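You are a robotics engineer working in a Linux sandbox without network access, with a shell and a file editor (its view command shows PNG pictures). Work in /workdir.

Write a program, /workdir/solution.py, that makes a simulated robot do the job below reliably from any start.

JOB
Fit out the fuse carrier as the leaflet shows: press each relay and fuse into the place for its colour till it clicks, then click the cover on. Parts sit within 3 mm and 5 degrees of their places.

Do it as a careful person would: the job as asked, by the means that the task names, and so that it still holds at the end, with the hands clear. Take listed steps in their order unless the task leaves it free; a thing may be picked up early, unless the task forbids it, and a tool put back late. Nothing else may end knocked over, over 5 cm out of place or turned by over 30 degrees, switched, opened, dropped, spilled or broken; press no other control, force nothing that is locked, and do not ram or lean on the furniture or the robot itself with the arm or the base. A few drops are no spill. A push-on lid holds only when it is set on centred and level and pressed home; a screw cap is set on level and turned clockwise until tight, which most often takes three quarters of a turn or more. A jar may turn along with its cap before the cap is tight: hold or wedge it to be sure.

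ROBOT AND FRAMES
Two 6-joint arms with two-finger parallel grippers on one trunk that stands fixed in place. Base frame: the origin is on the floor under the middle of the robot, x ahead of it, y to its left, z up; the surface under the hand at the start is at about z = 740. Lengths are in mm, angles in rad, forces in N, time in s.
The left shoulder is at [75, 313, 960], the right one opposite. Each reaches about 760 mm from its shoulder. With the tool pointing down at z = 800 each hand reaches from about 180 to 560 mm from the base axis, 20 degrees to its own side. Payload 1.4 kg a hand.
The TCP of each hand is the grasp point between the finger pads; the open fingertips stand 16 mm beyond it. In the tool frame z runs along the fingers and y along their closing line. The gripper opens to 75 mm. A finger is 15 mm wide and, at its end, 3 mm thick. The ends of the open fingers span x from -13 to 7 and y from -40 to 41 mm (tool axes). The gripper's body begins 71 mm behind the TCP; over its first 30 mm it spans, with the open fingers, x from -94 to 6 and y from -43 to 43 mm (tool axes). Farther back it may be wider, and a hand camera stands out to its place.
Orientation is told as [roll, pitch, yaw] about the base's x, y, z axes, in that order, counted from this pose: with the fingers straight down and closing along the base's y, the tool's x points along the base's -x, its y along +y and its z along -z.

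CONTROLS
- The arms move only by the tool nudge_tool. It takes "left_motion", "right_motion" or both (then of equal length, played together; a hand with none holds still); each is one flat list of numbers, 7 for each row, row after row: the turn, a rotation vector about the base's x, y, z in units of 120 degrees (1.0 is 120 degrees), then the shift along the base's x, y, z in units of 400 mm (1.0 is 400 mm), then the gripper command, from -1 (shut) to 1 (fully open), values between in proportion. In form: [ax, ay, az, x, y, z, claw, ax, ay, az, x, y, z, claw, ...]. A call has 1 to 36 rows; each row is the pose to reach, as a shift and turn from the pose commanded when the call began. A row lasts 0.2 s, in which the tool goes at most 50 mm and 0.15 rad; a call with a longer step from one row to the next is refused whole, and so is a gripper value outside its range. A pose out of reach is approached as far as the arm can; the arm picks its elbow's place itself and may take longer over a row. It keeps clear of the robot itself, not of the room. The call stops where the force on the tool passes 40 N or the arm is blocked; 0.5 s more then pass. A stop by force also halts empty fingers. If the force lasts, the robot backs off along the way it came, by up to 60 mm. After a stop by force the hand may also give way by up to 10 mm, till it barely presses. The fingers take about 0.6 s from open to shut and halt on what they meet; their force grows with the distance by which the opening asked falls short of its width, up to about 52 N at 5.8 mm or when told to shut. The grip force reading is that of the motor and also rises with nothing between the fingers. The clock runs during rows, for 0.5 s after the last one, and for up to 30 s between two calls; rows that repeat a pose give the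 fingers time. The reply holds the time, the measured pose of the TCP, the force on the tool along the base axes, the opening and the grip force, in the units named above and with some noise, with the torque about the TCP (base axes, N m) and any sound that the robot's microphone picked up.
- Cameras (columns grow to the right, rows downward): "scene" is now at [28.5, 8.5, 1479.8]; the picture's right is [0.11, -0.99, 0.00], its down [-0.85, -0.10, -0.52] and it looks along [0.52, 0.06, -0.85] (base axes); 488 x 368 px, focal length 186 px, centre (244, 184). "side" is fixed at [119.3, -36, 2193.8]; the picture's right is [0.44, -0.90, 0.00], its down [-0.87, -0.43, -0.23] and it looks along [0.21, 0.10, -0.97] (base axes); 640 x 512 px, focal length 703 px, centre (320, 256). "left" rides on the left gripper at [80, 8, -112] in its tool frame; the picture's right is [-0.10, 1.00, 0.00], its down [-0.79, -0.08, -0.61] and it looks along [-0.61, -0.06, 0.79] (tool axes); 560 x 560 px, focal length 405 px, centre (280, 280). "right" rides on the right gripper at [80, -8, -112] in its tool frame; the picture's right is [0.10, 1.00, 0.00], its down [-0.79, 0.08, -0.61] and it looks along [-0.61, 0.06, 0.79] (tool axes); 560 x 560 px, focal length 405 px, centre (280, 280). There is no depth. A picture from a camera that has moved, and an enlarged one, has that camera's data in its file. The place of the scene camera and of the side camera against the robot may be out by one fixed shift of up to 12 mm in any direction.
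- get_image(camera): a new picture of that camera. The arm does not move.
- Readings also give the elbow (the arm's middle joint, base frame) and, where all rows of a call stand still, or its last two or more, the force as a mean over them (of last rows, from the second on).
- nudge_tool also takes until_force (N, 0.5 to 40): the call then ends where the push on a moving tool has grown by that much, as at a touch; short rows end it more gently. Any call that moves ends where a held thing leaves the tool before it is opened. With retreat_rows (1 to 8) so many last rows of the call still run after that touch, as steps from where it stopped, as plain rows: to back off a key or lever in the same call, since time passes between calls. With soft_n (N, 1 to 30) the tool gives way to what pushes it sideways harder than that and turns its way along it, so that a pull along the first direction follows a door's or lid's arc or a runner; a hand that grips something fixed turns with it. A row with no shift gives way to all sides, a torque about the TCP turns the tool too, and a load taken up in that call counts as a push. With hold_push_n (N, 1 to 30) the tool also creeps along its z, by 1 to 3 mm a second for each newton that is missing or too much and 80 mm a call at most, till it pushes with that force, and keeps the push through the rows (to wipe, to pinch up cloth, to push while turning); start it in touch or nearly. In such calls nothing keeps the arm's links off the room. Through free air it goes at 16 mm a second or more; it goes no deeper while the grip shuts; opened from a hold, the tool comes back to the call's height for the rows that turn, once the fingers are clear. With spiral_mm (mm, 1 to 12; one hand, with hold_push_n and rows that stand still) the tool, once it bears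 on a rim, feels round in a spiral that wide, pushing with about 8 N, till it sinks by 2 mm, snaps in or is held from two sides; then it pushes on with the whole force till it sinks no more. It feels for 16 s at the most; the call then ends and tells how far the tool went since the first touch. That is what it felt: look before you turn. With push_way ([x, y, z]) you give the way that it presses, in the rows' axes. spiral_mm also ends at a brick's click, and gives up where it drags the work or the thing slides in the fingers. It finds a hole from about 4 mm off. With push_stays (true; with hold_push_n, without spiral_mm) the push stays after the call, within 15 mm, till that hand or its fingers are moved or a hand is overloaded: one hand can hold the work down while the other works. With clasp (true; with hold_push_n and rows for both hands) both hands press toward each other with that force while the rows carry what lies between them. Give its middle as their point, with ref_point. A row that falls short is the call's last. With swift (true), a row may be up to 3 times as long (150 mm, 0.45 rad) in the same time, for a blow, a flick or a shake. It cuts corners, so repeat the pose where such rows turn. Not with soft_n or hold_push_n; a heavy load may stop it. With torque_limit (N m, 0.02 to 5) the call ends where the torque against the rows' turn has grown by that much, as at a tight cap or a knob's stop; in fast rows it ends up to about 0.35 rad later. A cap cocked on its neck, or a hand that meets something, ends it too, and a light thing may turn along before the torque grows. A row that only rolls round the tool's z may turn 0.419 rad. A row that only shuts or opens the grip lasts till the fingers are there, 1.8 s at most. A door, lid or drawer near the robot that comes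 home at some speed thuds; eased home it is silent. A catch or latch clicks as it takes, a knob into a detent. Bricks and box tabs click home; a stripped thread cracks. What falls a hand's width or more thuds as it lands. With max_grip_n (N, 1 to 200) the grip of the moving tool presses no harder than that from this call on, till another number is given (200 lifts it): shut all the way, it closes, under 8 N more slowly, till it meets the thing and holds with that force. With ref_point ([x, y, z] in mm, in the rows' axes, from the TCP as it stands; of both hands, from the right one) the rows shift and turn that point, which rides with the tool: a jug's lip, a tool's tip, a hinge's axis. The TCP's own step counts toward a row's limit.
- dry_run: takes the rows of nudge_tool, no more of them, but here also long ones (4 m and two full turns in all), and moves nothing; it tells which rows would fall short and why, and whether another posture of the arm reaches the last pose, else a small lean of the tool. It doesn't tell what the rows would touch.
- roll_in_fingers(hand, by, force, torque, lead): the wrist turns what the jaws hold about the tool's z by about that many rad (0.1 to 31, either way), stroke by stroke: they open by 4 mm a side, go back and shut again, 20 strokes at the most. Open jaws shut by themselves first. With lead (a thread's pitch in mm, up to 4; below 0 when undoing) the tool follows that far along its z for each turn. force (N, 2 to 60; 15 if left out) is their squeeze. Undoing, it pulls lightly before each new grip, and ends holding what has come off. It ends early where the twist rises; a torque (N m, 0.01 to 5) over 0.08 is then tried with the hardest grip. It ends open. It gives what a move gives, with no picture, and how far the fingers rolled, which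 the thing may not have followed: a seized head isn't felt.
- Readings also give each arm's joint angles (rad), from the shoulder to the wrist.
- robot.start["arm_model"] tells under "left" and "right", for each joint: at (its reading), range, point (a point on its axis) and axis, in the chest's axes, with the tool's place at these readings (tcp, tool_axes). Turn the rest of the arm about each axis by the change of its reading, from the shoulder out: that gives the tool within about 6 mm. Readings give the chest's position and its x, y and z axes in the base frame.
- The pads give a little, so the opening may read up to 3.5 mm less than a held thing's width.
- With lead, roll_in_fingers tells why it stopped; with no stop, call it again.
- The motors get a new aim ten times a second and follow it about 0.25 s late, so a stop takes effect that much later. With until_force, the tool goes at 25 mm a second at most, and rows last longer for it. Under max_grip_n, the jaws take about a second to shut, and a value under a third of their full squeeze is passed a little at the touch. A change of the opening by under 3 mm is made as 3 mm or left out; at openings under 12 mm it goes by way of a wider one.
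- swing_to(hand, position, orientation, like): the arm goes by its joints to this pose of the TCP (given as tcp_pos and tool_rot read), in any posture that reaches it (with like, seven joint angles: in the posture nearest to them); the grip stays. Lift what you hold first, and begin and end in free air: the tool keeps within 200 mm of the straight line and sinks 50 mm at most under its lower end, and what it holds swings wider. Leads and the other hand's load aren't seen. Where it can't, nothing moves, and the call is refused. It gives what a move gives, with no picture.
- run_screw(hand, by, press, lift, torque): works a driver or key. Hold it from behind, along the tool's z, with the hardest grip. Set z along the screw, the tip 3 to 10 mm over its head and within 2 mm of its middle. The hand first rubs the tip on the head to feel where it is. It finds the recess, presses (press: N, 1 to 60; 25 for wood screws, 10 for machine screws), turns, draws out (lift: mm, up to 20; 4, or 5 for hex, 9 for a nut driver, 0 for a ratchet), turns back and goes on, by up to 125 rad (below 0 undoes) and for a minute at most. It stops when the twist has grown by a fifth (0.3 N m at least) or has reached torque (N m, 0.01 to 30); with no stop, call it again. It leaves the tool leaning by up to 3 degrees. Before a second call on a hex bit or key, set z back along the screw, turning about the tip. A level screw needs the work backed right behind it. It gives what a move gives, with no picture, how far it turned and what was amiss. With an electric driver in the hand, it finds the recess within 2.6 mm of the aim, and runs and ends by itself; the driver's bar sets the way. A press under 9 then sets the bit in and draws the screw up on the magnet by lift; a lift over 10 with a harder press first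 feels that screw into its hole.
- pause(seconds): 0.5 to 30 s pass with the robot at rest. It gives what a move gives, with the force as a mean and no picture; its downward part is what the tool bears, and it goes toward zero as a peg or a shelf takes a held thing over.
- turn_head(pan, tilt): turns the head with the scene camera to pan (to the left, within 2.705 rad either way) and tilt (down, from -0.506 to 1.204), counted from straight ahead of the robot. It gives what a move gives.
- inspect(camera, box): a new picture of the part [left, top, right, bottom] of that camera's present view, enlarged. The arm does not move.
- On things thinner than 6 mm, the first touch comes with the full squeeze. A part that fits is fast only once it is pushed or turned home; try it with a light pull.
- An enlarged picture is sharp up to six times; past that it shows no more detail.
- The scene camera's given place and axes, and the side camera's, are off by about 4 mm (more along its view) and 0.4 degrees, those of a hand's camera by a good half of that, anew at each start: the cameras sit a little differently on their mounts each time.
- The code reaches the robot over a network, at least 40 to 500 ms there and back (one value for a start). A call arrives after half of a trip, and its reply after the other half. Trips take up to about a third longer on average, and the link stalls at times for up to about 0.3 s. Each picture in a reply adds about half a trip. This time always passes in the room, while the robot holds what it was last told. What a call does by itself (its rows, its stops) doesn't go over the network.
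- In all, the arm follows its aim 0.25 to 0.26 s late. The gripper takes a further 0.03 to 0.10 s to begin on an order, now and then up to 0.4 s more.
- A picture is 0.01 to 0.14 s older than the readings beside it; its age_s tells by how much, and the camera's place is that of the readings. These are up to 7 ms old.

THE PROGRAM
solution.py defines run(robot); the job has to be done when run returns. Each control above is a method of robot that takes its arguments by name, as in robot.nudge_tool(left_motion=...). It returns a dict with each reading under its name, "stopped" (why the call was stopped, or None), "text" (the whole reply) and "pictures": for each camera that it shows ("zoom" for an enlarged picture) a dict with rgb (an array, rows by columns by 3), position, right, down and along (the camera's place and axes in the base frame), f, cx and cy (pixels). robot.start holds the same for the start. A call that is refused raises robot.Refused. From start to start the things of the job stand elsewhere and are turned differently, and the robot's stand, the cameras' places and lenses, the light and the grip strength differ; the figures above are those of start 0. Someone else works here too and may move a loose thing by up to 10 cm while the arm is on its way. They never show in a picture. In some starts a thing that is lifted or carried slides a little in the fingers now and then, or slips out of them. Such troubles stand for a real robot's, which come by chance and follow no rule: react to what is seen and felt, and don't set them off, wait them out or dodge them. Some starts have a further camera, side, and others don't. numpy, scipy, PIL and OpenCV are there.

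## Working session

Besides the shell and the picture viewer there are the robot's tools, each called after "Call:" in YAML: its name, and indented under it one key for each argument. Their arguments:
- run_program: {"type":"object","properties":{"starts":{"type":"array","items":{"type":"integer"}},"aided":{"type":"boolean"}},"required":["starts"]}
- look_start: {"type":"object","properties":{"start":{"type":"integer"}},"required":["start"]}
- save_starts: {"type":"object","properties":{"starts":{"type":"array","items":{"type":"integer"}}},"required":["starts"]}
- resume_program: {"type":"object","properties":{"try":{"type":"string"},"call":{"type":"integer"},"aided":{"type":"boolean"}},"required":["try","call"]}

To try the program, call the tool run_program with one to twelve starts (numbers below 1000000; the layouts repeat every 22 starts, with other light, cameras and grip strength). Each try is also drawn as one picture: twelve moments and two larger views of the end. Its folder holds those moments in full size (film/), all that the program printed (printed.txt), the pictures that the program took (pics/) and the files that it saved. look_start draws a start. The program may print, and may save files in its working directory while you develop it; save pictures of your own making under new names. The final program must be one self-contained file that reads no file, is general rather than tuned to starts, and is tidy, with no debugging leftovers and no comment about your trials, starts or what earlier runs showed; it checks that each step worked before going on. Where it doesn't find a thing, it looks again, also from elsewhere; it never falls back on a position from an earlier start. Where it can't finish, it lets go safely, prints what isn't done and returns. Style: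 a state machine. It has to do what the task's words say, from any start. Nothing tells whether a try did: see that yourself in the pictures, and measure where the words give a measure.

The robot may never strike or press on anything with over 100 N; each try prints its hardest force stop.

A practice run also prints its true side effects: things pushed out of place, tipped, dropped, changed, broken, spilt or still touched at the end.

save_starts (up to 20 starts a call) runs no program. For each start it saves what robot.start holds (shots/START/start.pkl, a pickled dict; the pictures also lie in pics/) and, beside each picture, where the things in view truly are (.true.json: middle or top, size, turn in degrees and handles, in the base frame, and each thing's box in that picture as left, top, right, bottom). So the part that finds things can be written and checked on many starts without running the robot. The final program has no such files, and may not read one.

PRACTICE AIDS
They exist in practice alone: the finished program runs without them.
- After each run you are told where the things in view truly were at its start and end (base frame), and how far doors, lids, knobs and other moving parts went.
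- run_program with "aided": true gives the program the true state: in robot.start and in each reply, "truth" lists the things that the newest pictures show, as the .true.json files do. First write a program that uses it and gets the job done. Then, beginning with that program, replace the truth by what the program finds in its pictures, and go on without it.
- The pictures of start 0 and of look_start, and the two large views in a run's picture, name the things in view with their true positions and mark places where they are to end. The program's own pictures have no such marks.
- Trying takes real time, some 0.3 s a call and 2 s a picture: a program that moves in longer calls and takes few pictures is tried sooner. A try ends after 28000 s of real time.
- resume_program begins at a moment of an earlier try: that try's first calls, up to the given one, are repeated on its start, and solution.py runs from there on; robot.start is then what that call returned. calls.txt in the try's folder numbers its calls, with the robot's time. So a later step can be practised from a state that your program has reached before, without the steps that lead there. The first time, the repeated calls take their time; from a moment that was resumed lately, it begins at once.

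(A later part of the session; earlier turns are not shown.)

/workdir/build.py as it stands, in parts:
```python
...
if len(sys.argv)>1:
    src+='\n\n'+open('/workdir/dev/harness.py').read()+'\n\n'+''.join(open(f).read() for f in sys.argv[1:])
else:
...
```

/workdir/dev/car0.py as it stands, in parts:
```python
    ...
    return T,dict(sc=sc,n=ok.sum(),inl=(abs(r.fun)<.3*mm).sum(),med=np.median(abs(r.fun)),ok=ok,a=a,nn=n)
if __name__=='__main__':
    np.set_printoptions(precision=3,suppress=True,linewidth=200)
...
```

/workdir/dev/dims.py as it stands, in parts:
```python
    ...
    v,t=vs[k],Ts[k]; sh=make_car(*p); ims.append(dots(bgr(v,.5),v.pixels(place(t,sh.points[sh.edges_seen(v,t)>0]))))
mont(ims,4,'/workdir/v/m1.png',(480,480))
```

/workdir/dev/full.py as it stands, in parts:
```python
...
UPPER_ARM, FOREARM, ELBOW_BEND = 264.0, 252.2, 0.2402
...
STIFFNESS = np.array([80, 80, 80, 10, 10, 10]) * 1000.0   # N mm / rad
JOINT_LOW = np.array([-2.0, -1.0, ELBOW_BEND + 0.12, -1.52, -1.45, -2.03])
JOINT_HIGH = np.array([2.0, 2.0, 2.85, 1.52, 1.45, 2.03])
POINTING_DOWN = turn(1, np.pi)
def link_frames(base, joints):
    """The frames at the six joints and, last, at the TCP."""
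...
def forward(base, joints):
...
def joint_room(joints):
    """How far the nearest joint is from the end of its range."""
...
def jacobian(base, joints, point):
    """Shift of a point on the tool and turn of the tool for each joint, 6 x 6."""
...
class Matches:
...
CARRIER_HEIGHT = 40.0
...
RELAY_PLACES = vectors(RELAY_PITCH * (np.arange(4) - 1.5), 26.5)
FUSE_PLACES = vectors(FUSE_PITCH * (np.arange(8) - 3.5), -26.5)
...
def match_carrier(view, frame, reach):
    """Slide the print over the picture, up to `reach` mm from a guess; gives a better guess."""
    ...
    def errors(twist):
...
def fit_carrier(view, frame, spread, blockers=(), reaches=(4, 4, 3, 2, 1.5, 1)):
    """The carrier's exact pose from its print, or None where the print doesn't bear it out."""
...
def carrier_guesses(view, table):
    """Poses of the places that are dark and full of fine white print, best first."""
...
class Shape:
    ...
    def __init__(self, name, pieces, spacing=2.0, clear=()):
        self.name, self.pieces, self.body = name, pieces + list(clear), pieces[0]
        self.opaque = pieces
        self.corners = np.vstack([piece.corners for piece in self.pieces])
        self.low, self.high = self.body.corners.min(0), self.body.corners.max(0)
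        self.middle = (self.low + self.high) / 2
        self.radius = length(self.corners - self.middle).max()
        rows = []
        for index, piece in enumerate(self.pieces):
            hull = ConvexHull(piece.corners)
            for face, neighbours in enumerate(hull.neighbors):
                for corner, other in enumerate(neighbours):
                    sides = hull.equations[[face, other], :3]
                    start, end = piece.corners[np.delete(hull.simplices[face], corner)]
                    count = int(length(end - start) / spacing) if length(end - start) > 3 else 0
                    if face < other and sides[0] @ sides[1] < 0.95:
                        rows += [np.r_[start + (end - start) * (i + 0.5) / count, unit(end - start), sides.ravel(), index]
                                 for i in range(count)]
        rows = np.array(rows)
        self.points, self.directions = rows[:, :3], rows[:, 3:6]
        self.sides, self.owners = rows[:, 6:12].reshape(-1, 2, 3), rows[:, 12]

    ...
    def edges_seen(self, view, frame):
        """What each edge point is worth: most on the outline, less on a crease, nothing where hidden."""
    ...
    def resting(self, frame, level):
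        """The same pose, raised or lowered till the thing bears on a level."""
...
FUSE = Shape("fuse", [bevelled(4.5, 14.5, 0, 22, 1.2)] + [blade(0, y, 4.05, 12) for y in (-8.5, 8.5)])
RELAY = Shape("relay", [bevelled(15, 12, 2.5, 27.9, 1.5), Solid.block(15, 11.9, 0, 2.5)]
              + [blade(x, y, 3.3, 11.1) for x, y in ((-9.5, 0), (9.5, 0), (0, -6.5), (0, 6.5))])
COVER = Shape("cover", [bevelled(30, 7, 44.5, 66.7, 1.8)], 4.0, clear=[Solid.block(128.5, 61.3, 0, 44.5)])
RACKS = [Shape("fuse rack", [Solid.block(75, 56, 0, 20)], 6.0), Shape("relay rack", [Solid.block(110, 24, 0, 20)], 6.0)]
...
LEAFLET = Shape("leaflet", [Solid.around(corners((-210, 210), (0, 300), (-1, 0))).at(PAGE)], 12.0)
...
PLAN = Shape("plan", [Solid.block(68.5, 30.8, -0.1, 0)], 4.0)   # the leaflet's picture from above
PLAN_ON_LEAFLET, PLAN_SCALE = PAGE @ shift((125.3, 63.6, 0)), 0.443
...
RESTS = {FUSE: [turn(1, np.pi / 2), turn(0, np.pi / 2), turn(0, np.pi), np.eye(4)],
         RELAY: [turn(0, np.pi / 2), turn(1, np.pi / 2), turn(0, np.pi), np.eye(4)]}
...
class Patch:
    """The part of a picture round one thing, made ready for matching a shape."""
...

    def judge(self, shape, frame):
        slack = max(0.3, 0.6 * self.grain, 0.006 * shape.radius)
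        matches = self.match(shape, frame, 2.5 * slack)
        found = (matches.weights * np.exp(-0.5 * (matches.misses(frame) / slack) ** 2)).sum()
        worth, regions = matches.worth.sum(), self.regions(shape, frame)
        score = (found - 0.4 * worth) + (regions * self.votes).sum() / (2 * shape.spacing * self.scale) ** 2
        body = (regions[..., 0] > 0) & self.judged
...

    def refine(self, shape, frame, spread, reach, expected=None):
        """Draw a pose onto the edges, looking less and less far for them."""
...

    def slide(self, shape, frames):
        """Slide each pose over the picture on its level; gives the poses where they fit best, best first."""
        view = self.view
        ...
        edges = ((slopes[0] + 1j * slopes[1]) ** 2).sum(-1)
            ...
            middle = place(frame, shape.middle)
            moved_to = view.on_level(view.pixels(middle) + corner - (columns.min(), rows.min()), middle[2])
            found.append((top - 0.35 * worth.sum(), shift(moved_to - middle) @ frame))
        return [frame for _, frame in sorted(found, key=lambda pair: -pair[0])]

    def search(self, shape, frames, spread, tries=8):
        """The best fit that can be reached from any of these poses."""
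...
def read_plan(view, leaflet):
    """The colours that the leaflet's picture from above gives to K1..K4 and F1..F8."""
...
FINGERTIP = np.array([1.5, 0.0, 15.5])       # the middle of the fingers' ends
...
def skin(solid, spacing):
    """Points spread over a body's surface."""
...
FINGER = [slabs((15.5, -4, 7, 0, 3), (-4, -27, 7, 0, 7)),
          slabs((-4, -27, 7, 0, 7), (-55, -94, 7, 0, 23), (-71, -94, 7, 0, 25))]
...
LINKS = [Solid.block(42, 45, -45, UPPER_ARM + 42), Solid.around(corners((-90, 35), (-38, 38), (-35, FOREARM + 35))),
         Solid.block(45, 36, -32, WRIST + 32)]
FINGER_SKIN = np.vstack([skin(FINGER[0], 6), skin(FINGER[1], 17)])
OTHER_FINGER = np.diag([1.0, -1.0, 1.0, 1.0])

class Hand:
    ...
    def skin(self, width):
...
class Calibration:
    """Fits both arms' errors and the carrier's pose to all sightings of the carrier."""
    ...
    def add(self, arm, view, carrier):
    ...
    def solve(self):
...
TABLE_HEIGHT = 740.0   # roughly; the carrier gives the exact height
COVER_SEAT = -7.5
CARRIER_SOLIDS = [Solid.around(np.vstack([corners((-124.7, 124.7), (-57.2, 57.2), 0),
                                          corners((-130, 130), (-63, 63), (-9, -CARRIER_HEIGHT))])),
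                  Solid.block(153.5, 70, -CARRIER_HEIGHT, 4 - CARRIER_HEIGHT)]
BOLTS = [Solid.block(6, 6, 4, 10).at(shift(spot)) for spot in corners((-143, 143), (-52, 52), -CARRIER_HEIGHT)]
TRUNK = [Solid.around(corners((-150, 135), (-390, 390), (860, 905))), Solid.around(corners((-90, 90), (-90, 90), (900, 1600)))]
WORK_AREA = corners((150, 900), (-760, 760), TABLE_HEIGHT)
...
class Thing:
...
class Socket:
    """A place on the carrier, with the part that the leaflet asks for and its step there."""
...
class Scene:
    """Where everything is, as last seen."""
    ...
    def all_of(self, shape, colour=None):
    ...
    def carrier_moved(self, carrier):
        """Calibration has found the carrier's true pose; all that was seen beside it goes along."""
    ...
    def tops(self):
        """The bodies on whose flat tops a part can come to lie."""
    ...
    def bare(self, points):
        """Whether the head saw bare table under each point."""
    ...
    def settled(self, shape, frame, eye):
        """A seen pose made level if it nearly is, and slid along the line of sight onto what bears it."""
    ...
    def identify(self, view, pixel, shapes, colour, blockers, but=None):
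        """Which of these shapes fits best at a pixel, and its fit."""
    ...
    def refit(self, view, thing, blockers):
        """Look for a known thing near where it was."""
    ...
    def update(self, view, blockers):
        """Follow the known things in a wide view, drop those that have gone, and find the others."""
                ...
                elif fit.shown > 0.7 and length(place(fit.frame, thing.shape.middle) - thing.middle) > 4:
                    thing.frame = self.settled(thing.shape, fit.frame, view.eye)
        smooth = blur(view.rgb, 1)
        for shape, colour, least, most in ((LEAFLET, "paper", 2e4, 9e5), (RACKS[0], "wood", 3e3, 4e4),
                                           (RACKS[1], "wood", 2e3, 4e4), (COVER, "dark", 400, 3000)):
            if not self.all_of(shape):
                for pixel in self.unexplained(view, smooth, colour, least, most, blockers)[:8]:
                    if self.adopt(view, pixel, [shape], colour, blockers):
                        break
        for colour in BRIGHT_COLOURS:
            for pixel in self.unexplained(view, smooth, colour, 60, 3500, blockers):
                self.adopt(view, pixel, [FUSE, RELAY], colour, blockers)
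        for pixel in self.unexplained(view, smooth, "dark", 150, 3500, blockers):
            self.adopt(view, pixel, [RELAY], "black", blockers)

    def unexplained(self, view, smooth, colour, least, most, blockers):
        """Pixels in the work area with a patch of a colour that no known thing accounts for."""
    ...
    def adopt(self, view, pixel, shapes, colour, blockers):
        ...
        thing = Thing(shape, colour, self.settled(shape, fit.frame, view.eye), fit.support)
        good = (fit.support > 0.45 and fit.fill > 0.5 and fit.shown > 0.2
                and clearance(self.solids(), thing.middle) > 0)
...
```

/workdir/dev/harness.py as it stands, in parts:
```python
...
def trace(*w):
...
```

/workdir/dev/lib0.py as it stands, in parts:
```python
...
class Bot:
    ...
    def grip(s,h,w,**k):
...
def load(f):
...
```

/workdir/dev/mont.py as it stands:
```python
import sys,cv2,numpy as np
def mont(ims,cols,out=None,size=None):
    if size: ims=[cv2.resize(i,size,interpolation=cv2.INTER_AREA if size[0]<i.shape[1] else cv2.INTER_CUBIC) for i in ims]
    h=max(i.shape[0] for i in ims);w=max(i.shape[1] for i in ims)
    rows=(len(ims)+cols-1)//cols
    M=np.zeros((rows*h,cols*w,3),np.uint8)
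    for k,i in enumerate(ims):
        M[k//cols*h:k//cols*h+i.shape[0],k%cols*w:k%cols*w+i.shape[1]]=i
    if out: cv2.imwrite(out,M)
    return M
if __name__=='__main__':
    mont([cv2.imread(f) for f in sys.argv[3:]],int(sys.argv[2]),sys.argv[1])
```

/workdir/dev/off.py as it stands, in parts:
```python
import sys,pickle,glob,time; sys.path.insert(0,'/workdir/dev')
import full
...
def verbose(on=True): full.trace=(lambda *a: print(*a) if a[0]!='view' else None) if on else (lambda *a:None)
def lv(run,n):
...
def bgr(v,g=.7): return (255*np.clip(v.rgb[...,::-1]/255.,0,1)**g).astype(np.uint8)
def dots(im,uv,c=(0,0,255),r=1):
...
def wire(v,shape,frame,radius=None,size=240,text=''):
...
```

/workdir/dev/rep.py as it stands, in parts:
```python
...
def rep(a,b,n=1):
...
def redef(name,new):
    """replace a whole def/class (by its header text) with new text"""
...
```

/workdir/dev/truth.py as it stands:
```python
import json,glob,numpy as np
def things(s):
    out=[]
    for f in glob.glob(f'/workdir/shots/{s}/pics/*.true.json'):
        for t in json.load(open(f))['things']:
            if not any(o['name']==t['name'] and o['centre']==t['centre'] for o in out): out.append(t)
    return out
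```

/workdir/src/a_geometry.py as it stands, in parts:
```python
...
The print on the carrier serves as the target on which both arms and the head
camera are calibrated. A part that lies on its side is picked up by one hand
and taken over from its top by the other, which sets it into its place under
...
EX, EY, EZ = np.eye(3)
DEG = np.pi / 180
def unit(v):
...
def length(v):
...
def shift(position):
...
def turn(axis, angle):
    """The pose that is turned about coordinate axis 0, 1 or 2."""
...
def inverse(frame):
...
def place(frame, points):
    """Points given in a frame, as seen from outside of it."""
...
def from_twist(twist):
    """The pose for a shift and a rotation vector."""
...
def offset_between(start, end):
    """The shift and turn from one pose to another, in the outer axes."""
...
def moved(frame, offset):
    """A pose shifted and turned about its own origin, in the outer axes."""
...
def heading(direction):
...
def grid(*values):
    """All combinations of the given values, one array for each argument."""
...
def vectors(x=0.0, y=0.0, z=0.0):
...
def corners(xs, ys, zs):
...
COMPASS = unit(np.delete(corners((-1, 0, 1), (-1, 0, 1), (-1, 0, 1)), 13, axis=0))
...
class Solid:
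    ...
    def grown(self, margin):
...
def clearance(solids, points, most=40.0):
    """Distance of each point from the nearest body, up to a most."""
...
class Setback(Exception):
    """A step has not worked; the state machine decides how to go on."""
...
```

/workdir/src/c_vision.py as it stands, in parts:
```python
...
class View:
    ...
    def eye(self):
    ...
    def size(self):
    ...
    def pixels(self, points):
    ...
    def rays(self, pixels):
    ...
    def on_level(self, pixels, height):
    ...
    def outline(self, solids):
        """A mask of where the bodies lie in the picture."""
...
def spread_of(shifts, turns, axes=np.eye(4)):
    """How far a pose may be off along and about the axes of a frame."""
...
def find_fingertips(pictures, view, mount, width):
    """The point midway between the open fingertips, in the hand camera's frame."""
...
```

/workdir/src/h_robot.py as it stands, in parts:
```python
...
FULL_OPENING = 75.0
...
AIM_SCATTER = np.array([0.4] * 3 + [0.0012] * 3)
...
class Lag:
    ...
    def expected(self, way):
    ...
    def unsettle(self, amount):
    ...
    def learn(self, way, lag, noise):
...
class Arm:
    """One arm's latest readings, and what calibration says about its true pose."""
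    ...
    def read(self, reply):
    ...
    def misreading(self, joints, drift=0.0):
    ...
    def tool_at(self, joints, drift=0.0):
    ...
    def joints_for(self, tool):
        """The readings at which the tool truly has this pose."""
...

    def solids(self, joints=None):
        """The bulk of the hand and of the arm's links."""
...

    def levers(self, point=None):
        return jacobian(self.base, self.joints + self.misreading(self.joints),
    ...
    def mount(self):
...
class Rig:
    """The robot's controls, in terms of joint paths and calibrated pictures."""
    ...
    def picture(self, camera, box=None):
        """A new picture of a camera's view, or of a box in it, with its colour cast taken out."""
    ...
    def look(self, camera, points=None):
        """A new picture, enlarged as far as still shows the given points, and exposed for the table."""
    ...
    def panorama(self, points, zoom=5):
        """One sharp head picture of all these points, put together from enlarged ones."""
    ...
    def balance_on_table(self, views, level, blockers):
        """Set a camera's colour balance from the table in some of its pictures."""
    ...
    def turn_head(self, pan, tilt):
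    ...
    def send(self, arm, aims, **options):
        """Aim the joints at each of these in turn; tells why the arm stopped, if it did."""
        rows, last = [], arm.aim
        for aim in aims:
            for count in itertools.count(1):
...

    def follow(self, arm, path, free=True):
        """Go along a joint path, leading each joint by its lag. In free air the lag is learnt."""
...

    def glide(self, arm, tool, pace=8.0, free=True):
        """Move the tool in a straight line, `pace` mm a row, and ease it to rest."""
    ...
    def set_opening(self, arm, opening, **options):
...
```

```bash
cd /workdir && python3 - <<'E'
import sys; sys.path.insert(0,'/workdir/dev')
from rep import *
rep("        self.opaque = pieces\n","        self.opaque, self.spacing = pieces, spacing\n")
E
python3 build.py lib; cat > dev/t_survey.py <<'E'
import sys; sys.path.insert(0,'/workdir/dev')
from off import *
from truth import things
st=pickle.load(open('/workdir/shots/0/start.pkl','rb')); arms=[Arm(n,st) for n in ('left','right')]
def survey(r,n=None):
    v=lv(r,n) if n else next(v for v in (lv(r,k) for k in range(1,9)) if v.size[0]>700)
    g=next(carrier_guesses(v,740)); C=fit_carrier(v,match_carrier(v,g,40),spread_of(20,.02))
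    L=shift(v.on_level(v.pixels(C[:3,3]),780))@turn(2,heading(C[:3,0])); v.frame=L@inverse(C)@v.frame
    sc=Scene(L); sc.overview=v; bl=[s.grown(10) for a in arms for s in a.solids(v.arms[a.name]['joints'])]+TRUNK[:1]
    sc.update(v,bl); return sc,v,bl
if __name__=='__main__':
  ims=[]
  for r in sys.argv[1:]:
    verbose(len(sys.argv)==2); t=time.time(); sc,v,bl=survey(r); print(r,v.size,time.time()-t,len(sc.things),len(sc.dismissed))
    if sc.all_of(LEAFLET): print(read_plan(v,sc.all_of(LEAFLET)[0].frame))
    im=bgr(v); cv2.drawContours(im,cv2.findContours(v.outline(bl),0,1)[0],-1,(0,0,255),1)
    for t in sc.things:
        if t.shape in RESTS: ims.append(wire(v,t.shape,t.frame,size=160,text='%.2f'%t.support))
        dots(im,v.pixels(place(t.frame,t.shape.points[t.shape.edges_seen(v,t.frame)>0])),(255,0,255))
    cv2.imwrite('/workdir/v/m1.png',im)
  mont(ims,12,'/workdir/v/m2.png')
E
python3 dev/t_survey.py 013_start14 | cut -c1-150 | sed -E 's/([0-9]\.[0-9]{2})[0-9]+/\1/g'
```

```text
  carrier scene 451 484 [-5.54  2.37  8.36  0.05 -0.3   0.7 ]
  no leaflet paper [771.52 689.67 870.15] 196.44 0.04 0.99 0.87
  found leaflet paper [ 782.41 -147.85  870.15] 247.68 0.96 0.84 1.0
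  found fuse rack wood [539.58 131.01 750.  ] 157.05 0.89 0.98 1.00
  found relay rack wood [ 393.18 -425.07  750.  ] 132.03 0.90 0.97 1.0
  no cover dark [1039.11 -459.25  795.6 ] -73.80 0.10 0.0 0.32
  found cover dark [ 499.04 -460.47  795.6 ] 300.08 0.78 0.87 0.99
  found fuse red [ 614.61 -209.9   744.5 ] 68.84 0.76 0.93 0.99
  found fuse orange [ 333.92 -119.18  744.5 ] 80.81 0.74 0.98 1.00
  found fuse orange [438.67 166.78 744.5 ] 72.00 0.67 0.99 0.99
  found relay yellow [ 316.57 -413.38  752.  ] 96.27 0.72 0.76 1.0
  found fuse yellow [342.79   8.17 744.5 ] 67.53 0.62 0.99 1.0
  found fuse yellow [375.31  86.28 744.5 ] 69.11 0.64 0.99 1.0
  found fuse green [562.15  32.31 744.5 ] 79.88 0.81 0.96 1.00
  found fuse green [615.47 -34.72 747.8 ] 44.81 0.74 0.98 0.71
  found relay blue [ 307.59 -216.71  752.  ] 103.38 0.72 0.85 1.00
  found fuse blue [689.43  43.83 744.5 ] 69.63 0.79 0.87 0.99
  found fuse blue [201.34 309.38 751.  ] 10.61 0.46 0.60 1.0
  no relay black [ 945.29 -558.6   766.3 ] -72.91 0.21 0.13 1.0
  found relay black [ 638.38 -545.23  752.  ] 92.65 0.68 0.80 1.0
  found relay black [ 679.68 -386.44  752.  ] 106.23 0.74 0.89 0.99
  no relay black [210.49 573.48 766.3 ] 23.53 0.21 0.71 1.0
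  no relay black [ 885.43 -714.02  755.  ] -99.80 0.17 0.02 1.0
  no relay black [177.53 335.14 755.94] 77.70 0.26 0.99 0.88
  no relay black [ 414.69 -335.46  764.67] -5.91 0.32 0.0 0.76
013_start14 [2385 1105] 17.64 17 7
leaflet 0.95 0.69 ['black', 'yellow', 'black', 'blue', 'green', 'yellow', 'red', 'orange', 'blue', 'green', 'orange', 'yel
['black', 'yellow', 'black', 'blue', 'green', 'yellow', 'red', 'orange', 'blue', 'green', 'orange', 'yellow']
```

View /workdir/v/m1.png

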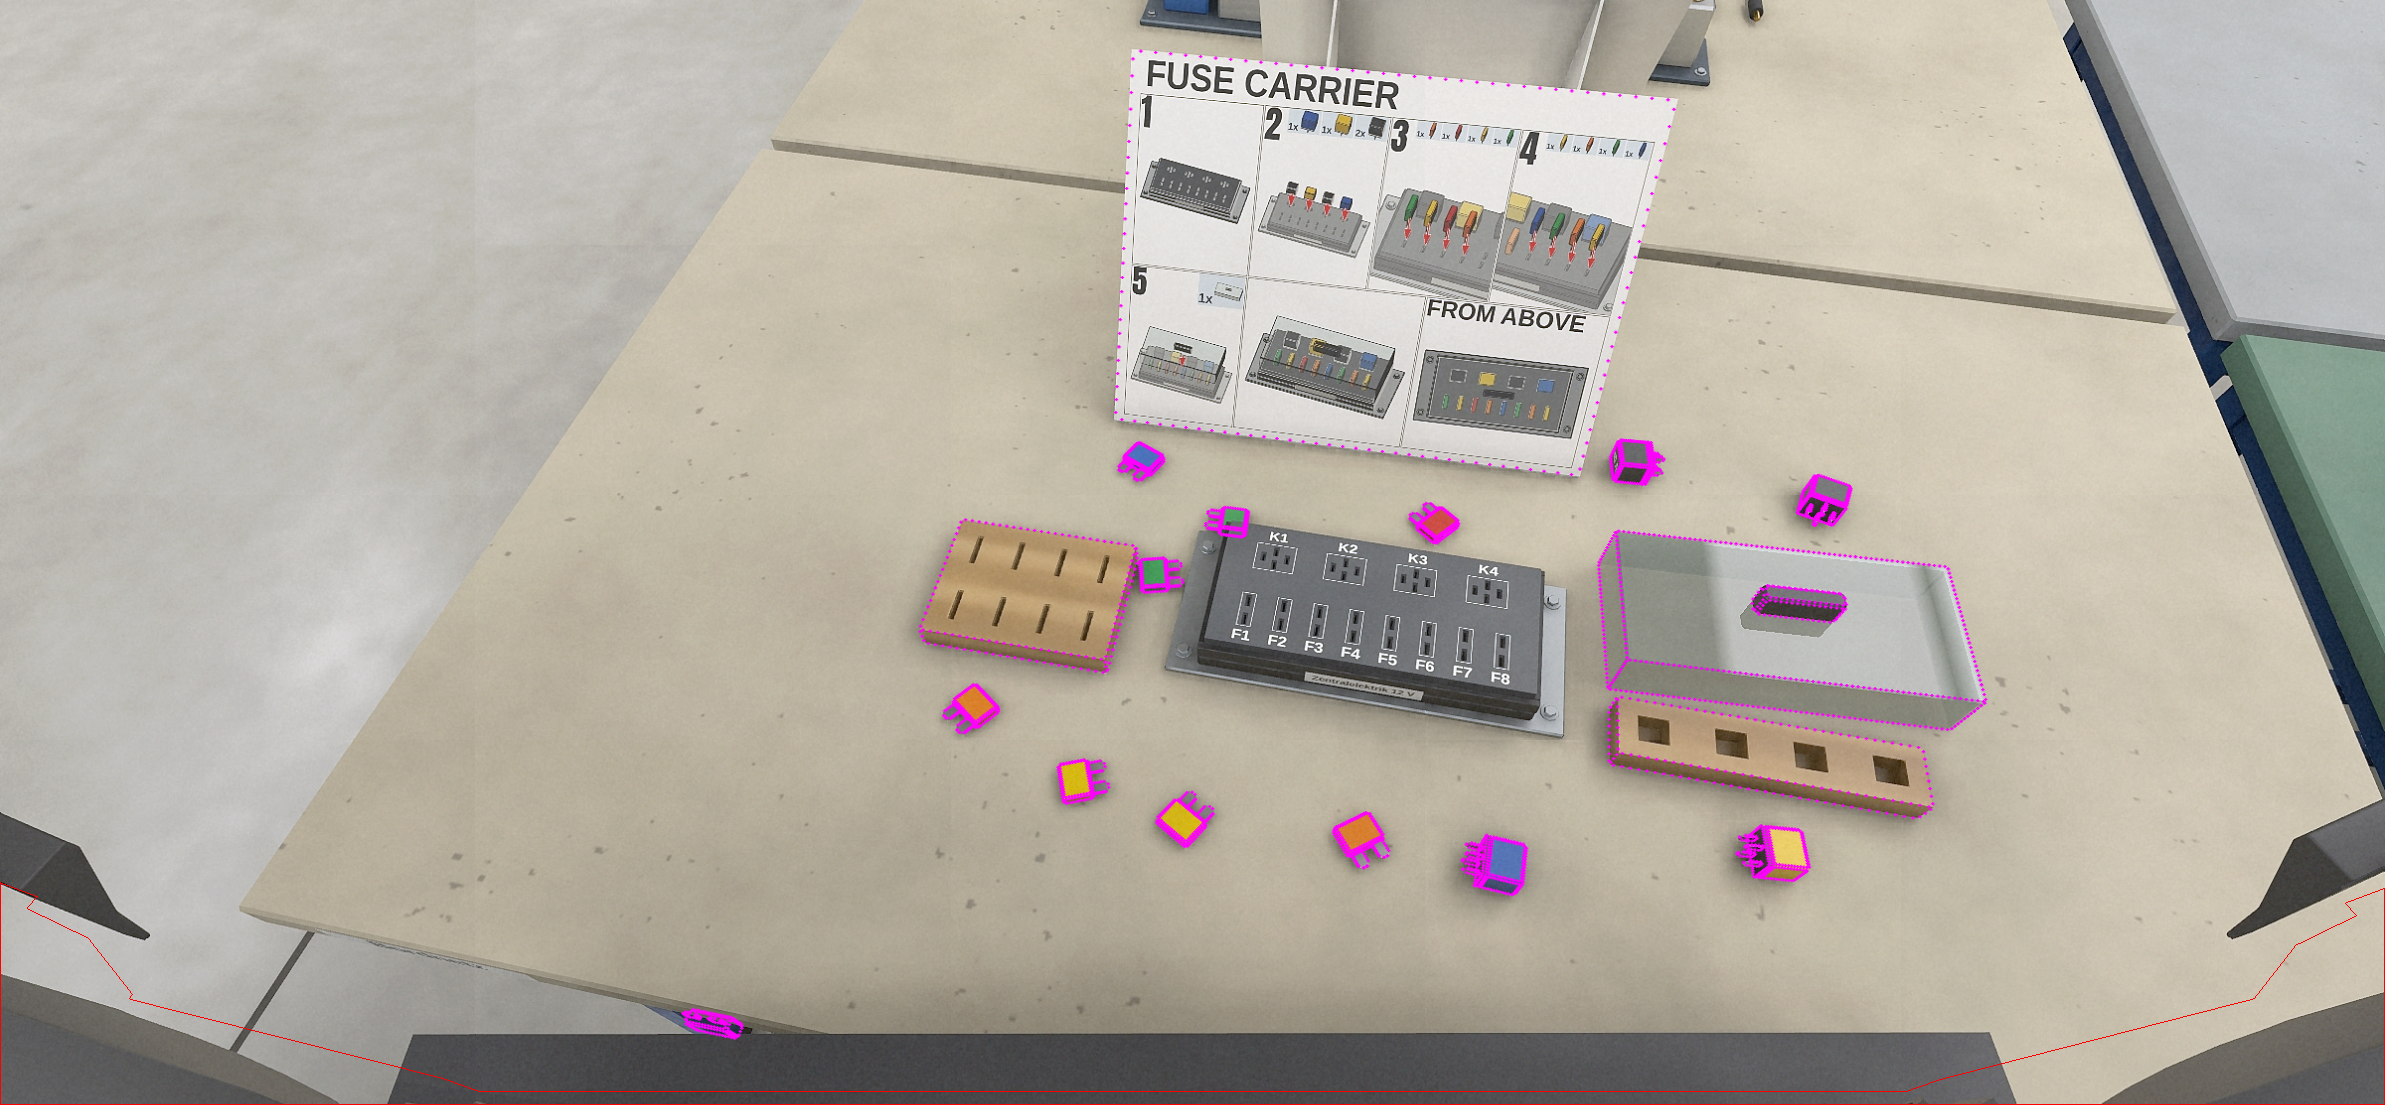

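```bash
cd /workdir && python3 - <<'E'
import sys; sys.path.insert(0,'/workdir/dev')
from off import *
for r in ('013_start14','013_start7','013_start0'):
    v=lv(r,2); g=next(carrier_guesses(v,740)); m=match_carrier(v,g,40); C=fit_carrier(v,m,spread_of(20,.02))
    print(v.eye,v.focal/5,C[:3,3],C[2,:2]/DEG, v.arms['left']['joints'],v.arms['left']['tool'][:3,3])
    st=pickle.load(open(f'shots/{r[9:]}/start.pkl','rb')); print(st['chest position'],Arm('left',st).base)
    w=lv(r,1); col=w.rgb[:,200].mean(-1); k=np.argmax((col<90)&(np.arange(368)>235)); print(k,w.on_level(np.array([200,k-.5]),900))
print([ (pickle.load(open(f'shots/{s}/start.pkl','rb'))['chest position']) for s in range(0,40,3)])
E
```

```text
[  30.8    0.  1481.6] 215.9 [ 505.53 -141.26  788.39] [-0.11  0.28] [ 1.2  -0.31  1.91  1.3  -0.    0.  ] [ 132.6  488.5 1021.2]
[-0.1, 0.1, 960.2] [ 59.96 300.09 960.2 ]
264 [157.81 112.47 900.  ]
[  30.7    0.  1481.5] 192.9 [530.1  -10.31 788.67] [ 0.05 -0.25] [ 1.21 -0.3   1.9   1.3   0.01  0.01] [ 131.7  491.9 1021.4]
[-0.1, 0.0, 959.9] [ 59.87 300.01 959.9 ]
255 [158.62 126.02 900.  ]
[  30.9    0.  1481.7] 185.6 [465.99 135.59 784.52] [-0.11 -0.05] [ 1.19 -0.31  1.91  1.3   0.   -0.01] [ 134.7  487.3 1020.7]
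[0.0, 0.1, 960.0] [ 60.09 300.08 960.  ]
256 [149.98 129.82 900.  ]
[[0.0, 0.1, 960.0], [-0.1, 0.1, 959.9], [0.2, -0.1, 959.9], [0.1, -0.2, 959.9], [0.0, 0.1, 960.2], [-0.1, 0.0, 959.9], [-0.1, 0.2, 960.0], [0.1, -0.1, 960.1], [-0.1, -0.1, 960.1], [0.2, 0.1, 960.1], [0.0, -0.0, 960.0], [0.1, 0.1, 960.1], [-0.0, 0.1, 960.1], [-0.1, -0.1, 960.3]]
```

```bash
cd /workdir && cat > src/k_planner.py <<'E'
# ----------------------------------------------------------------- planning

HALF_TURNS = np.array([np.eye(4), turn(2, np.pi)])   # every part fits either way round
STANDOFF = 32.0   # how far short of its goal a hand stops to look
SIDE_GRIP = (58 * DEG, 215 * DEG)   # grips that leave a part's top free for the other hand


class Grips:
    """Ways to hold a thing, each as the tool's pose in the thing's frame."""

    def __init__(self, shape, tools):
        self.shape, self.tools = shape, tools
        self.axis = np.abs(tools[:, :3, 1]).argmax(1)   # along which the fingers close
        self.width = (shape.high - shape.low)[self.axis]
        self.angle = np.arctan2(tools[:, 2, 0], -tools[:, 2, 2])   # 0 straight from the top
        self.from_top = abs(self.angle) < 42 * DEG
        self.from_side = (self.angle - SIDE_GRIP[0]) % (2 * np.pi) < SIDE_GRIP[1] - SIDE_GRIP[0]
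        pad = corners(np.arange(-9, 7.1, 1.0), 0, np.arange(1.5, 15.6, 1.0))
        pad = pad[FINGER[0].distance(pad + EY) < 0.01]
        self.bite = (shape.body.distance(place(tools, pad)) < 0).mean(1)   # the pad's share that bears

    @staticmethod
    def usual(shape):
        angles = np.arange(-60, 31, 6) if shape is COVER else np.arange(-180, 180, 7.5)
        depths = {FUSE: (3.2, 1.8, 0), RELAY: (1, -3), COVER: (6, 2)}[shape]
        quarter, angle, depth = grid(np.arange(4) * np.pi / 2, angles * DEG, depths)
        spot = shape.middle - vectors(z=2.5 * np.sin(angle) ** 2 * (shape is not COVER))
        return Grips(shape, turn(2, quarter) @ shift(spot) @ turn(1, angle) @ POINTING_DOWN
                     @ shift(vectors(z=depth) - FINGERTIP))


GRIPS = {shape: Grips.usual(shape) for shape in (FUSE, RELAY, COVER)}
LOAD_SKIN = {shape: np.vstack([skin(piece, 30 if shape is COVER else 12) for piece in shape.pieces]) for shape in GRIPS}


def backed(tool, distance=STANDOFF):
    return tool @ shift(-distance * EZ)


def raised(tool, height):
    return shift(height * EZ) @ tool


def awkwardness(joints):
    """A cost for postures near the joints' ends; infinite beyond them."""
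    room = np.minimum(joints - JOINT_LOW, JOINT_HIGH - joints)
    return np.where(room.min(-1) > 0.015, np.exp(-np.maximum(room, 0) / (0.1, 0.1, 0.3, 0.1, 0.1, 0.1)).sum(-1), np.inf)


def cheapest(costs, surcharge, most=400, batch=16):
    """The index with the least cost once a slow surcharge is added, and that cost; None if there is none."""
    order = np.argsort(costs)[:min(most, np.isfinite(costs).sum())]
    best = None, np.inf
    for first in range(0, len(order), batch):
        chosen = order[first:first + batch]
        if costs[chosen[0]] > best[1] - 0.02:
            break
        totals = costs[chosen] + surcharge(chosen)
        if totals.min() < best[1]:
            best = chosen[totals.argmin()], totals.min()
    return best


def crowding(room, ample=5.0):
    """A cost for little room; infinite for none."""
    return np.where(room > 0, np.maximum(1 - room / ample, 0) ** 2, np.inf)


@dataclass
class Reach:
    """A planned pose of one hand on a thing."""
    arm: Arm
    grip: np.ndarray   # the tool's pose in the thing's frame
    opening: float
    frame: np.ndarray = None   # where the thing is to be, if not where it is now


class Planner:
    """Finds grips, postures and paths that are in reach and clear of everything."""

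    def __init__(self, rig, scene):
        self.rig, self.scene = rig, scene
        self.random = np.random.default_rng(0)

    def room(self, arm, joints, width, obstacles, load=None):
        """The room to spare between an arm and the obstacles, for each posture."""
        frames = link_frames(arm.base, joints + arm.misreading(joints))
        hand = arm.hand.skin(width)
        margins = np.minimum(0.07 * (FINGERTIP[2] - hand[:, 2]), 10) + 0.5
        rooms = [clearance(obstacles, place(frames[-1], hand)) - margins]
        rooms += [clearance(obstacles, place(frame, points)) - 8 for frame, points in zip(frames[2:], LINK_SKINS)]
        if load is not None:
            rooms.append(clearance(obstacles, place(frames[-1], load)) - 1)
        return np.concatenate(rooms, -1).min(-1)

    def path(self, arm, goal):
        """A joint path through free air."""
        obstacles = self.scene.obstacles() + self.rig.other(arm).solids(loaded=True)
        load = place(arm.hold, LOAD_SKIN[arm.part.shape]) if arm.part else None

        def lifted(joints, height):
            tool = arm.tool_at(joints)
            inward = unit((arm.base - tool[:3, 3]) * (1, 1, 0))
            return np.clip(arm.joints_for(shift((EZ + 0.2 * inward) * height) @ tool), JOINT_LOW + 0.05, JOINT_HIGH - 0.05)

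        def shortfall(stops):
            parts = [np.linspace(a, b, int(np.abs(b - a).max() / 0.05) + 2) for a, b in zip(stops, stops[1:])]
            joints = np.vstack(parts)
            room = self.room(arm, joints, arm.width, obstacles, load)
            way = np.r_[0, np.cumsum(length(np.diff(forward(arm.base, joints)[:, :3, 3], axis=0)))]
            return (np.minimum(np.minimum(room[0] + 0.2 * way, room[-1] + 0.2 * (way[-1] - way)) - 4, 18) - room).max()

        ends = np.array([arm.joints, goal])
        routes = [[]] + [[lifted(end, height) for end, height in zip(ends, heights) if height]
                         for heights in ((0, 60), (60, 0), (60, 60), (130, 130))]
        routes += [[lifted(ends[0], 60 * (k % 2)), ends.mean(0) + self.random.normal((0, -0.4, 0.2, 0, 0, 0), 0.3),
                    lifted(goal, 60 * (k // 2 % 2))] for k in range(24)]
        best = np.inf, None
        for route in routes:
            route = [np.clip(stop, JOINT_LOW + 0.02, JOINT_HIGH - 0.02) for stop in route] + [goal]
            best = min(best, (shortfall([arm.joints] + route), route), key=lambda pair: pair[0])
            if best[0] <= 0:
                break
        trace("  path", arm.name, len(best[1]), best[0])
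        if best[0] > 10:
            raise Setback("no clear path")
        return best[1]

    def vantage(self, arm, point, distances, liking):
        """A posture in which the hand's camera sees a point past the fingers; `liking` rates joints and sight lines."""
        count = 1500
        yaw, pitch, roll = self.random.uniform((-2.0, -0.8, -0.7), (2.0, 0.6, 0.7), (count, 3)).T
        turned = turn(2, heading(point - arm.base) + yaw) @ turn(1, pitch) @ turn(0, roll) @ POINTING_DOWN
        sights = place(turned, unit(np.array([-0.33, 0, 0.95])))
        eyes = point - sights * self.random.uniform(*distances, (count, 1))
        joints = arm.joints_for(shift(eyes - place(turned, arm.mount[:3, 3])) @ turned)
        obstacles = self.scene.obstacles() + self.rig.other(arm).solids()
        index, _ = cheapest(0.3 * awkwardness(joints) - liking(joints, sights),
                            lambda some: crowding(self.room(arm, joints[some], arm.width, obstacles) - 24))
        return None if index is None else joints[index]

    def seatings(self, arm, grips, socket):
        """For each grip, the cost of pressing the part home with it, and the seat's pose that goes with that."""
        seats = socket.seat @ HALF_TURNS
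        costs = np.full((2, len(grips.tools)), np.inf)
        obstacles = self.scene.obstacles(socket) if socket.shape is not COVER else TRUNK + [
            solid for leaflet in self.scene.all_of(LEAFLET) for solid in leaflet.solids()]
        for seat, cost in zip(seats, costs):
            tools = self.scene.carrier @ seat @ grips.tools
            joints = arm.joints_for(tools)
            rough = (2 * awkwardness(joints) + awkwardness(arm.joints_for(raised(tools, 50))) + 1 - grips.bite
                     + grips.angle ** 2 + 0.3 * (grips.width > 50))
            for width in set(grips.width):
                some = np.isfinite(rough) & grips.from_top & (grips.width == width) & (joints[:, 2] > ELBOW_BEND + 0.4)
                cost[some] = rough[some] + crowding(self.room(arm, joints[some], width + 8, obstacles))
        return costs.min(0), seats[costs.argmin(0)]

    def steps_to_go(self, socket):
        """For each arm and usual grip, about how many more holds it takes to seat the part."""
        grips = GRIPS[socket.shape]
        seatings = {arm: self.seatings(arm, grips, socket)[0] for arm in self.rig.arms}
        crosswise = {arm: np.array([costs[grips.axis != axis].min() for axis in (0, 1)])[grips.axis]
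                     for arm, costs in seatings.items()}
        steps = {}
        for arm in self.rig.arms:
            taken = crosswise[self.rig.other(arm)]
            options = [0.3 * seatings[arm], np.where(np.isfinite(np.minimum(taken, crosswise[arm])), 3.0, 5.0)]
            if socket.shape is not COVER:
                options.append(np.where(grips.from_side, np.minimum(1 + 0.2 * taken, 3), np.inf)
                               + np.maximum(80 * DEG - abs(grips.angle), 0))
            if socket.shape is RELAY:
                options.append(np.where(grips.from_top, 2.5, np.inf))
            steps[arm] = np.min(options, 0)
        return steps

    def pick(self, thing, steps, frame=None, most=400):
        """The best way to pick a thing up where it lies, or at a given pose, and its cost."""
        grips, frame = GRIPS[thing.shape], thing.frame if frame is None else frame
        obstacles = self.scene.obstacles(thing)
        ground = [obstacles.pop()] + thing.shape.solids(frame)[1:] * (thing.shape is COVER)
        tools = frame @ grips.tools
        best = None, np.inf
        for arm, gap in itertools.product(self.rig.arms, (6.0, 3.0)):
            joints, before = arm.joints_for(tools), arm.joints_for(backed(tools))

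            def surcharge(some):
                out = np.zeros(len(some))
                for width in set(grips.width[some]):
                    same = grips.width[some] == width
                    at, off, opening = joints[some[same]], before[some[same]], width + 2 * gap
                    out[same] = (1.5 * crowding(self.room(arm, np.array([at, off]), opening, obstacles).min(0))
                                 + crowding(self.room(arm, at, opening, ground) + 0.5, 0.5))
                return out

            costs = (steps[arm] + 0.6 * (awkwardness(joints) + awkwardness(before)) + 0.4 * (gap < 5)
                     + 0.2 / np.maximum(grips.bite, 1e-3) + 2 * (1 + tools[:, 2, 2]))
            costs[(grips.bite < 0.15) | (tools[:, 2, 2] > -0.45)] = np.inf
            index, cost = cheapest(np.where(costs < best[1], costs, np.inf), surcharge, most)
            if cost < best[1]:
                best = Reach(arm, grips.tools[index], grips.width[index] + 2 * gap), cost
        return best

    def put_down(self, arm, steps):
        """A free spot on the table for the held thing, from where it can be picked up best."""
        thing, grips = arm.part, GRIPS[arm.part.shape]
        shape, scene = thing.shape, self.scene
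        spots = corners(np.arange(230, 700, 22), np.arange(-560, 561, 22), scene.table)
        ring = place(turn(2, np.arange(8) * np.pi / 4), 60 * EX)
        free = clearance(scene.solids(), spots + 3 * EZ, 80)
        keep = (free > min(shape.radius + 8, 65)) & scene.bare(spots) & (
            scene.bare(spots[:, None] + ring) | (clearance(scene.solids(), spots[:, None] + ring, 80) < 70)).all(1)
        if not keep.any():
            raise Setback("no free spot on the table")
        rests = np.array([rest @ half for rest in RESTS.get(shape, [np.eye(4)]) for half in HALF_TURNS])
        rests = rests[(rests @ inverse(arm.hold))[:, 2, 2] < -0.45]
        count = 9000
        spot, rest = self.random.choice(np.flatnonzero(keep), count), self.random.choice(rests, count)
        frames = shape.resting(shift(spots[spot]) @ turn(2, self.random.uniform(0, 2 * np.pi, count)) @ rest
                               @ shift(-shape.middle), scene.table)
        tools = frames @ inverse(arm.hold)
        joints = arm.joints_for(tools)
        costs = (awkwardness(joints) + awkwardness(arm.joints_for(raised(tools, STANDOFF))) - free[spot] / 100
                 + length(spots[spot] - (350, 0, scene.table)) / 800)
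        onward, live = np.full(count, 9.0), np.isfinite(costs) & ((shape is not FUSE) | (abs(rest[:, 2, 0]) > 0.9))
        for picker in self.rig.arms:
            square = (np.abs(np.sin(2 * grips.angle)) < 0.01) | (grips.angle < 0) & grips.from_top
            order = np.argsort(np.where(square, steps[picker] - 0.01 * grips.bite, np.inf))[:square.sum()]
            _, firsts = np.unique(grips.tools[order, :3, :3].round(2) + 0.0, axis=0, return_index=True)
            for index in order[firsts]:
                tools = frames @ grips.tools[index]
                some = live & (tools[:, 2, 2] < -0.75) & (onward > steps[picker][index])
                onward[some] = np.minimum(onward[some], steps[picker][index] + awkwardness(picker.joints_for(tools[some])))
        solids = scene.solids()

        def surcharge(some):
            return (crowding(self.room(arm, joints[some], arm.width + 14, solids + TRUNK), 15)
                    + crowding(self.room(arm, joints[some], arm.width, scene.obstacles()[-1:]) + 3, 1)
                    + crowding(clearance(solids, place(frames[some], LOAD_SKIN[shape])).min(1) - 8, 25))

        index, cost = cheapest(costs + onward, surcharge, 3000, 64)
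        trace("  put down", cost, onward[index or 0])
        if index is None:
            raise Setback("no free spot in reach")
        return frames[index]

    def handover(self, giver, wanted):
        """Where the other hand can take the held part with one of the usual grips, rated by `wanted`."""
        taker, shape = self.rig.other(giver), giver.part.shape
        grips, held = GRIPS[shape], Grips(shape, inverse(giver.hold)[None])
        giving = [solid for width in held.width[0] + np.array([0, 10]) for solid in giver.hand.solids(width, held.tools[0])]
        wanted = np.where(grips.axis != held.axis[0], wanted, np.inf)
        for index in np.flatnonzero(np.isfinite(wanted)):
            tool, opening = grips.tools[index], grips.width[index] + 12
            leaving = place(np.array([backed(held.tools[0], d) for d in (0, 20, 45)]), giver.hand.skin(held.width[0]))
            gap = min(clearance(giving, place(np.array([tool, backed(tool)]), taker.hand.skin(opening))).min(),
                      clearance(taker.hand.solids(opening, tool), leaving).min())
            wanted[index] += 2 * crowding(gap, 6)
        count = 30000
        spots = self.random.uniform((260, -260, 60), (520, 260, 200), (count, 3)) + EZ * self.scene.table
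        yaw, pitch, roll = self.random.uniform((-1.4, -1.5, -np.pi), (1.4, 0.3, np.pi), (count, 3)).T
        tools = (shift(spots) @ turn(2, heading(spots - giver.base) + yaw) @ turn(1, pitch) @ turn(2, roll)
                 @ POINTING_DOWN)
        gives, frames = giver.joints_for(tools), tools @ giver.hold
        base = (awkwardness(gives) + awkwardness(giver.joints_for(backed(tools, 45))) + (spots[:, 2] - self.scene.table) / 200
                + 1 - clearance(self.scene.tops(), spots * (1, 1, 0) + EZ * (self.scene.table + 2), 70) / 70)
        gives, frames, base = (a[np.isfinite(base)] for a in (gives, frames, base))
        obstacles = self.scene.obstacles()
        best = None, np.inf
        for index in np.argsort(wanted)[:min(6, np.isfinite(wanted).sum())]:
            tools, opening = frames @ grips.tools[index], grips.width[index] + 12
            takes = taker.joints_for(np.array([tools, backed(tools)]))

            def surcharge(some):
                apart = [min(self.room(taker, takes[:, k], opening, giver.solids(gives[k])[-len(LINKS):]).min(),
                             self.room(giver, gives[k], giver.width, taker.solids(takes[0, k])[-len(LINKS):])) for k in some]
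                return crowding(np.min([self.room(taker, takes[:, some], opening, obstacles).min(0), apart,
                                        self.room(giver, gives[some], giver.width, obstacles)], 0) - 10, 15)

            costs = wanted[index] + base + awkwardness(takes).sum(0)
            choice, cost = cheapest(np.where(costs < best[1], costs, np.inf), surcharge, 200)
            if cost < best[1]:
                best = Reach(taker, grips.tools[index], opening, frames[choice]), cost
        trace("  handover", best[1], np.sort(wanted)[:3])
        return best[0]

    def touch(self, thing, frames, obstacles):
        """How shut fingertips can bear on a thing's top at each of these poses."""
        body = place(thing.frame, thing.shape.body.corners)
        heights = np.linspace(thing.middle[2], body[:, 2].max(), 60)
        column = vectors(*thing.middle[:2], heights)
        top = column[thing.shape.body.at(thing.frame).distance(column) < 0.01][-1]
        best = None, np.inf
        for arm in self.rig.arms:
            yaw, lean, roll = grid(np.arange(-20, 21, 20) * DEG, np.arange(0, 71, 4) * DEG, np.arange(-110, 111, 22) * DEG)
            turned = turn(2, heading(top - arm.base) + yaw) @ turn(1, -lean) @ turn(2, roll) @ POINTING_DOWN
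            ends = place(turned, corners((-3, 6), (-2.5, 2.5), FINGERTIP[2]))
            bearing = np.exp(ends[..., 2:].min(1, keepdims=True) - ends[..., 2:])
            grips = inverse(thing.frame) @ shift(top - (ends * bearing).sum(1) / bearing.sum(1)) @ turned
            joints = arm.joints_for(np.array(frames)[:, None] @ grips)
            index, cost = cheapest(awkwardness(joints).sum(0) + lean ** 2 + 0.1 * abs(roll),
                                   lambda some: crowding(self.room(arm, joints[:, some], 0, obstacles).min(0) + 2))
            if cost < best[1]:
                best = Reach(arm, grips[index], 0.0, frames[-1]), cost
        return best[0]

    def drag(self, thing, steps):
        """How to slide a thing under a fingertip to where it can be picked up, or at least nearer."""
        solids = self.scene.solids(thing)
        points = place(thing.frame, LOAD_SKIN[thing.shape])
        tight = min(clearance(solids, points).min() - 1.5, 2)
        way, far = grid(np.arange(24) * np.pi / 12, (25, 50, 90, 140))
        moves = vectors(far * np.cos(way), far * np.sin(way))
        swept = points + (np.linspace(0, 1, 12)[:, None, None] * moves)[..., None, :]
        gaps = clearance(solids, swept).min(-1)
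        away = np.min([length((thing.middle + moves - arm.base)[:, :2]) for arm in self.rig.arms], 0)
        costs = np.maximum(away - 450, 0) / 100 + far / 200 - gaps[-1] / 20 + 3 * (gaps.min(0) < tight)
        fallback = None
        for index in np.argsort(costs)[:14]:
            frames = [shift(share * moves[index]) @ thing.frame for share in (0, 0.33, 0.67, 1)]
            reach = self.touch(thing, frames, self.scene.obstacles(thing))
            if reach and self.pick(thing, steps, frames[-1], 60)[0]:
                return reach
            fallback = fallback or reach
        return fallback
E
cat > src/l_job.py <<'E'
# ------------------------------------------------------------------ the job

class State(Enum):
    FIND_CARRIER = auto()
    CALIBRATE = auto()
    READ_LEAFLET = auto()
    CHOOSE = auto()
    SEARCH = auto()
    APPROACH = auto()
    DRAG = auto()
    GRASP = auto()
    DECIDE = auto()
    HAND_OVER = auto()
    PUT_DOWN = auto()
    SET_IN = auto()
    PRESS = auto()
    CHECK = auto()
    PRESS_AGAIN = auto()
    RECOVER = auto()
    FINISH = auto()
    END = auto()


PARKED = np.array([1.2, -0.3, 1.9, 1.3, 0.0, 0.0])   # the left arm's joints; the right arm mirrors them
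HEAD_POSES = [(0.0, 1.0), (0.45, 0.95), (-0.45, 0.95), (0.0, 0.75)]
PUSHES = (14.0, 22.0, 30.0, 36.0)   # N
MOST_SETBACKS, MOST_STATES = 14, 1200   # for one socket, and for the whole job


class Job:
    """The state machine. Each state is the method of the same name, which returns the next state."""

    def __init__(self, robot):
        self.rig = Rig(robot)
        self.scene = self.planner = None
        self.head_poses = itertools.cycle(HEAD_POSES)
        self.calibrated = False
        self.socket = None   # the place that is being filled
        self.thing = None    # the thing for it
        self.reach = None    # the hand's next planned pose on it
        self.seen = None     # the thing's pose as that hand's camera saw it
        self.early_setbacks = 0

    def run(self):
        state = State.FIND_CARRIER
        for _ in range(MOST_STATES):
            trace("STATE", state.name, self.socket and self.socket.name)
            try:
                state = getattr(self, state.name.lower())()
            except Setback as setback:
                trace("SETBACK", setback)
                state = State.END if state is State.FINISH else State.RECOVER
            if state is State.END:
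                break
        self.report()

    def report(self):
        if not (self.scene and self.scene.sockets):
            print("Not done: the carrier or the leaflet could not be made out, so nothing is fitted.")
        elif undone := [socket.name for socket in self.scene.sockets if not socket.filled]:
            print("Not done:", ", ".join(undone))
        else:
            print("Done: all relays and fuses and the cover are home.")

    # Moving and looking

    @property
    def holder(self):
        return next((arm for arm in self.rig.arms if arm.part), None)

    def travel(self, arm, joints):
        if stopped := self.rig.follow(arm, self.planner.path(arm, joints) if self.planner else [joints]):
            raise Setback(stopped)

    def glide(self, arm, tool, **options):
        if stopped := self.rig.glide(arm, tool, **options):
            raise Setback(stopped)

    def park(self, arm):
        joints = PARKED * (np.sign(arm.base[1]), 1, 1, 1, 1, 1)
        if np.abs(arm.joints - joints).max() > 0.06:
            self.travel(arm, joints)

    def let_go(self, arm, gap=5.0):
        self.rig.set_opening(arm, min(arm.spread + 2 * gap, FULL_OPENING))
        arm.part = arm.hold = None

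    def blockers(self, camera):
        """The robot's own bulk, as far as it may hide things from a camera."""
        margin = 4.0 if self.calibrated else 30.0
        solids = [TRUNK[0].grown(margin)]
        for arm in self.rig.arms:
            solids += [s.grown(1.0) for s in arm.solids()[:5]] if arm.name == camera else [s.grown(margin) for s in arm.solids()]
        return solids

    def look_at(self, arm, shape, frame, border):
        return self.rig.look(arm.name, (place(frame, shape.corners)[:, None] + border * COMPASS).reshape(-1, 3))

    def survey(self):
        for arm in self.rig.arms:
            self.park(arm)
        self.scene.overview = self.rig.panorama(np.vstack([WORK_AREA, (950, 0, TABLE_HEIGHT + 270)]), zoom=4)
        self.scene.update(self.scene.overview, self.blockers("scene"))

    def align_head(self):
        """Correct the head camera's pose so that it sees the carrier where it is known to be."""
        carrier = self.scene.carrier
        view = self.rig.look("scene", place(carrier, corners((-170, 170), (-100, 100), 0)))
        seated = [s.shape.body.at(carrier @ s.seat) for s in self.scene.sockets if s.filled]
        seen = fit_carrier(view, match_carrier(view, carrier, 30), spread_of(20, 0.01), seated)
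        if seen is None:
            raise Setback("the head camera doesn't make out the carrier")
        self.rig.head_error = self.rig.head_error @ inverse(view.frame) @ carrier @ inverse(seen) @ view.frame

    def sight_carrier(self, arm):
        """The carrier's pose as this hand's camera sees it now."""
        view = self.rig.look(arm.name)
        blockers = self.blockers(arm.name) + self.scene.solids(opaque=True)[len(CARRIER_SOLIDS):]
        blockers += [piece.at(arm.tool @ arm.hold) for piece in arm.part.shape.opaque] if arm.part else []
        spread = spread_of(4, 0.01)
        seen = fit_carrier(view, self.scene.carrier, spread, blockers)
        if seen is None:
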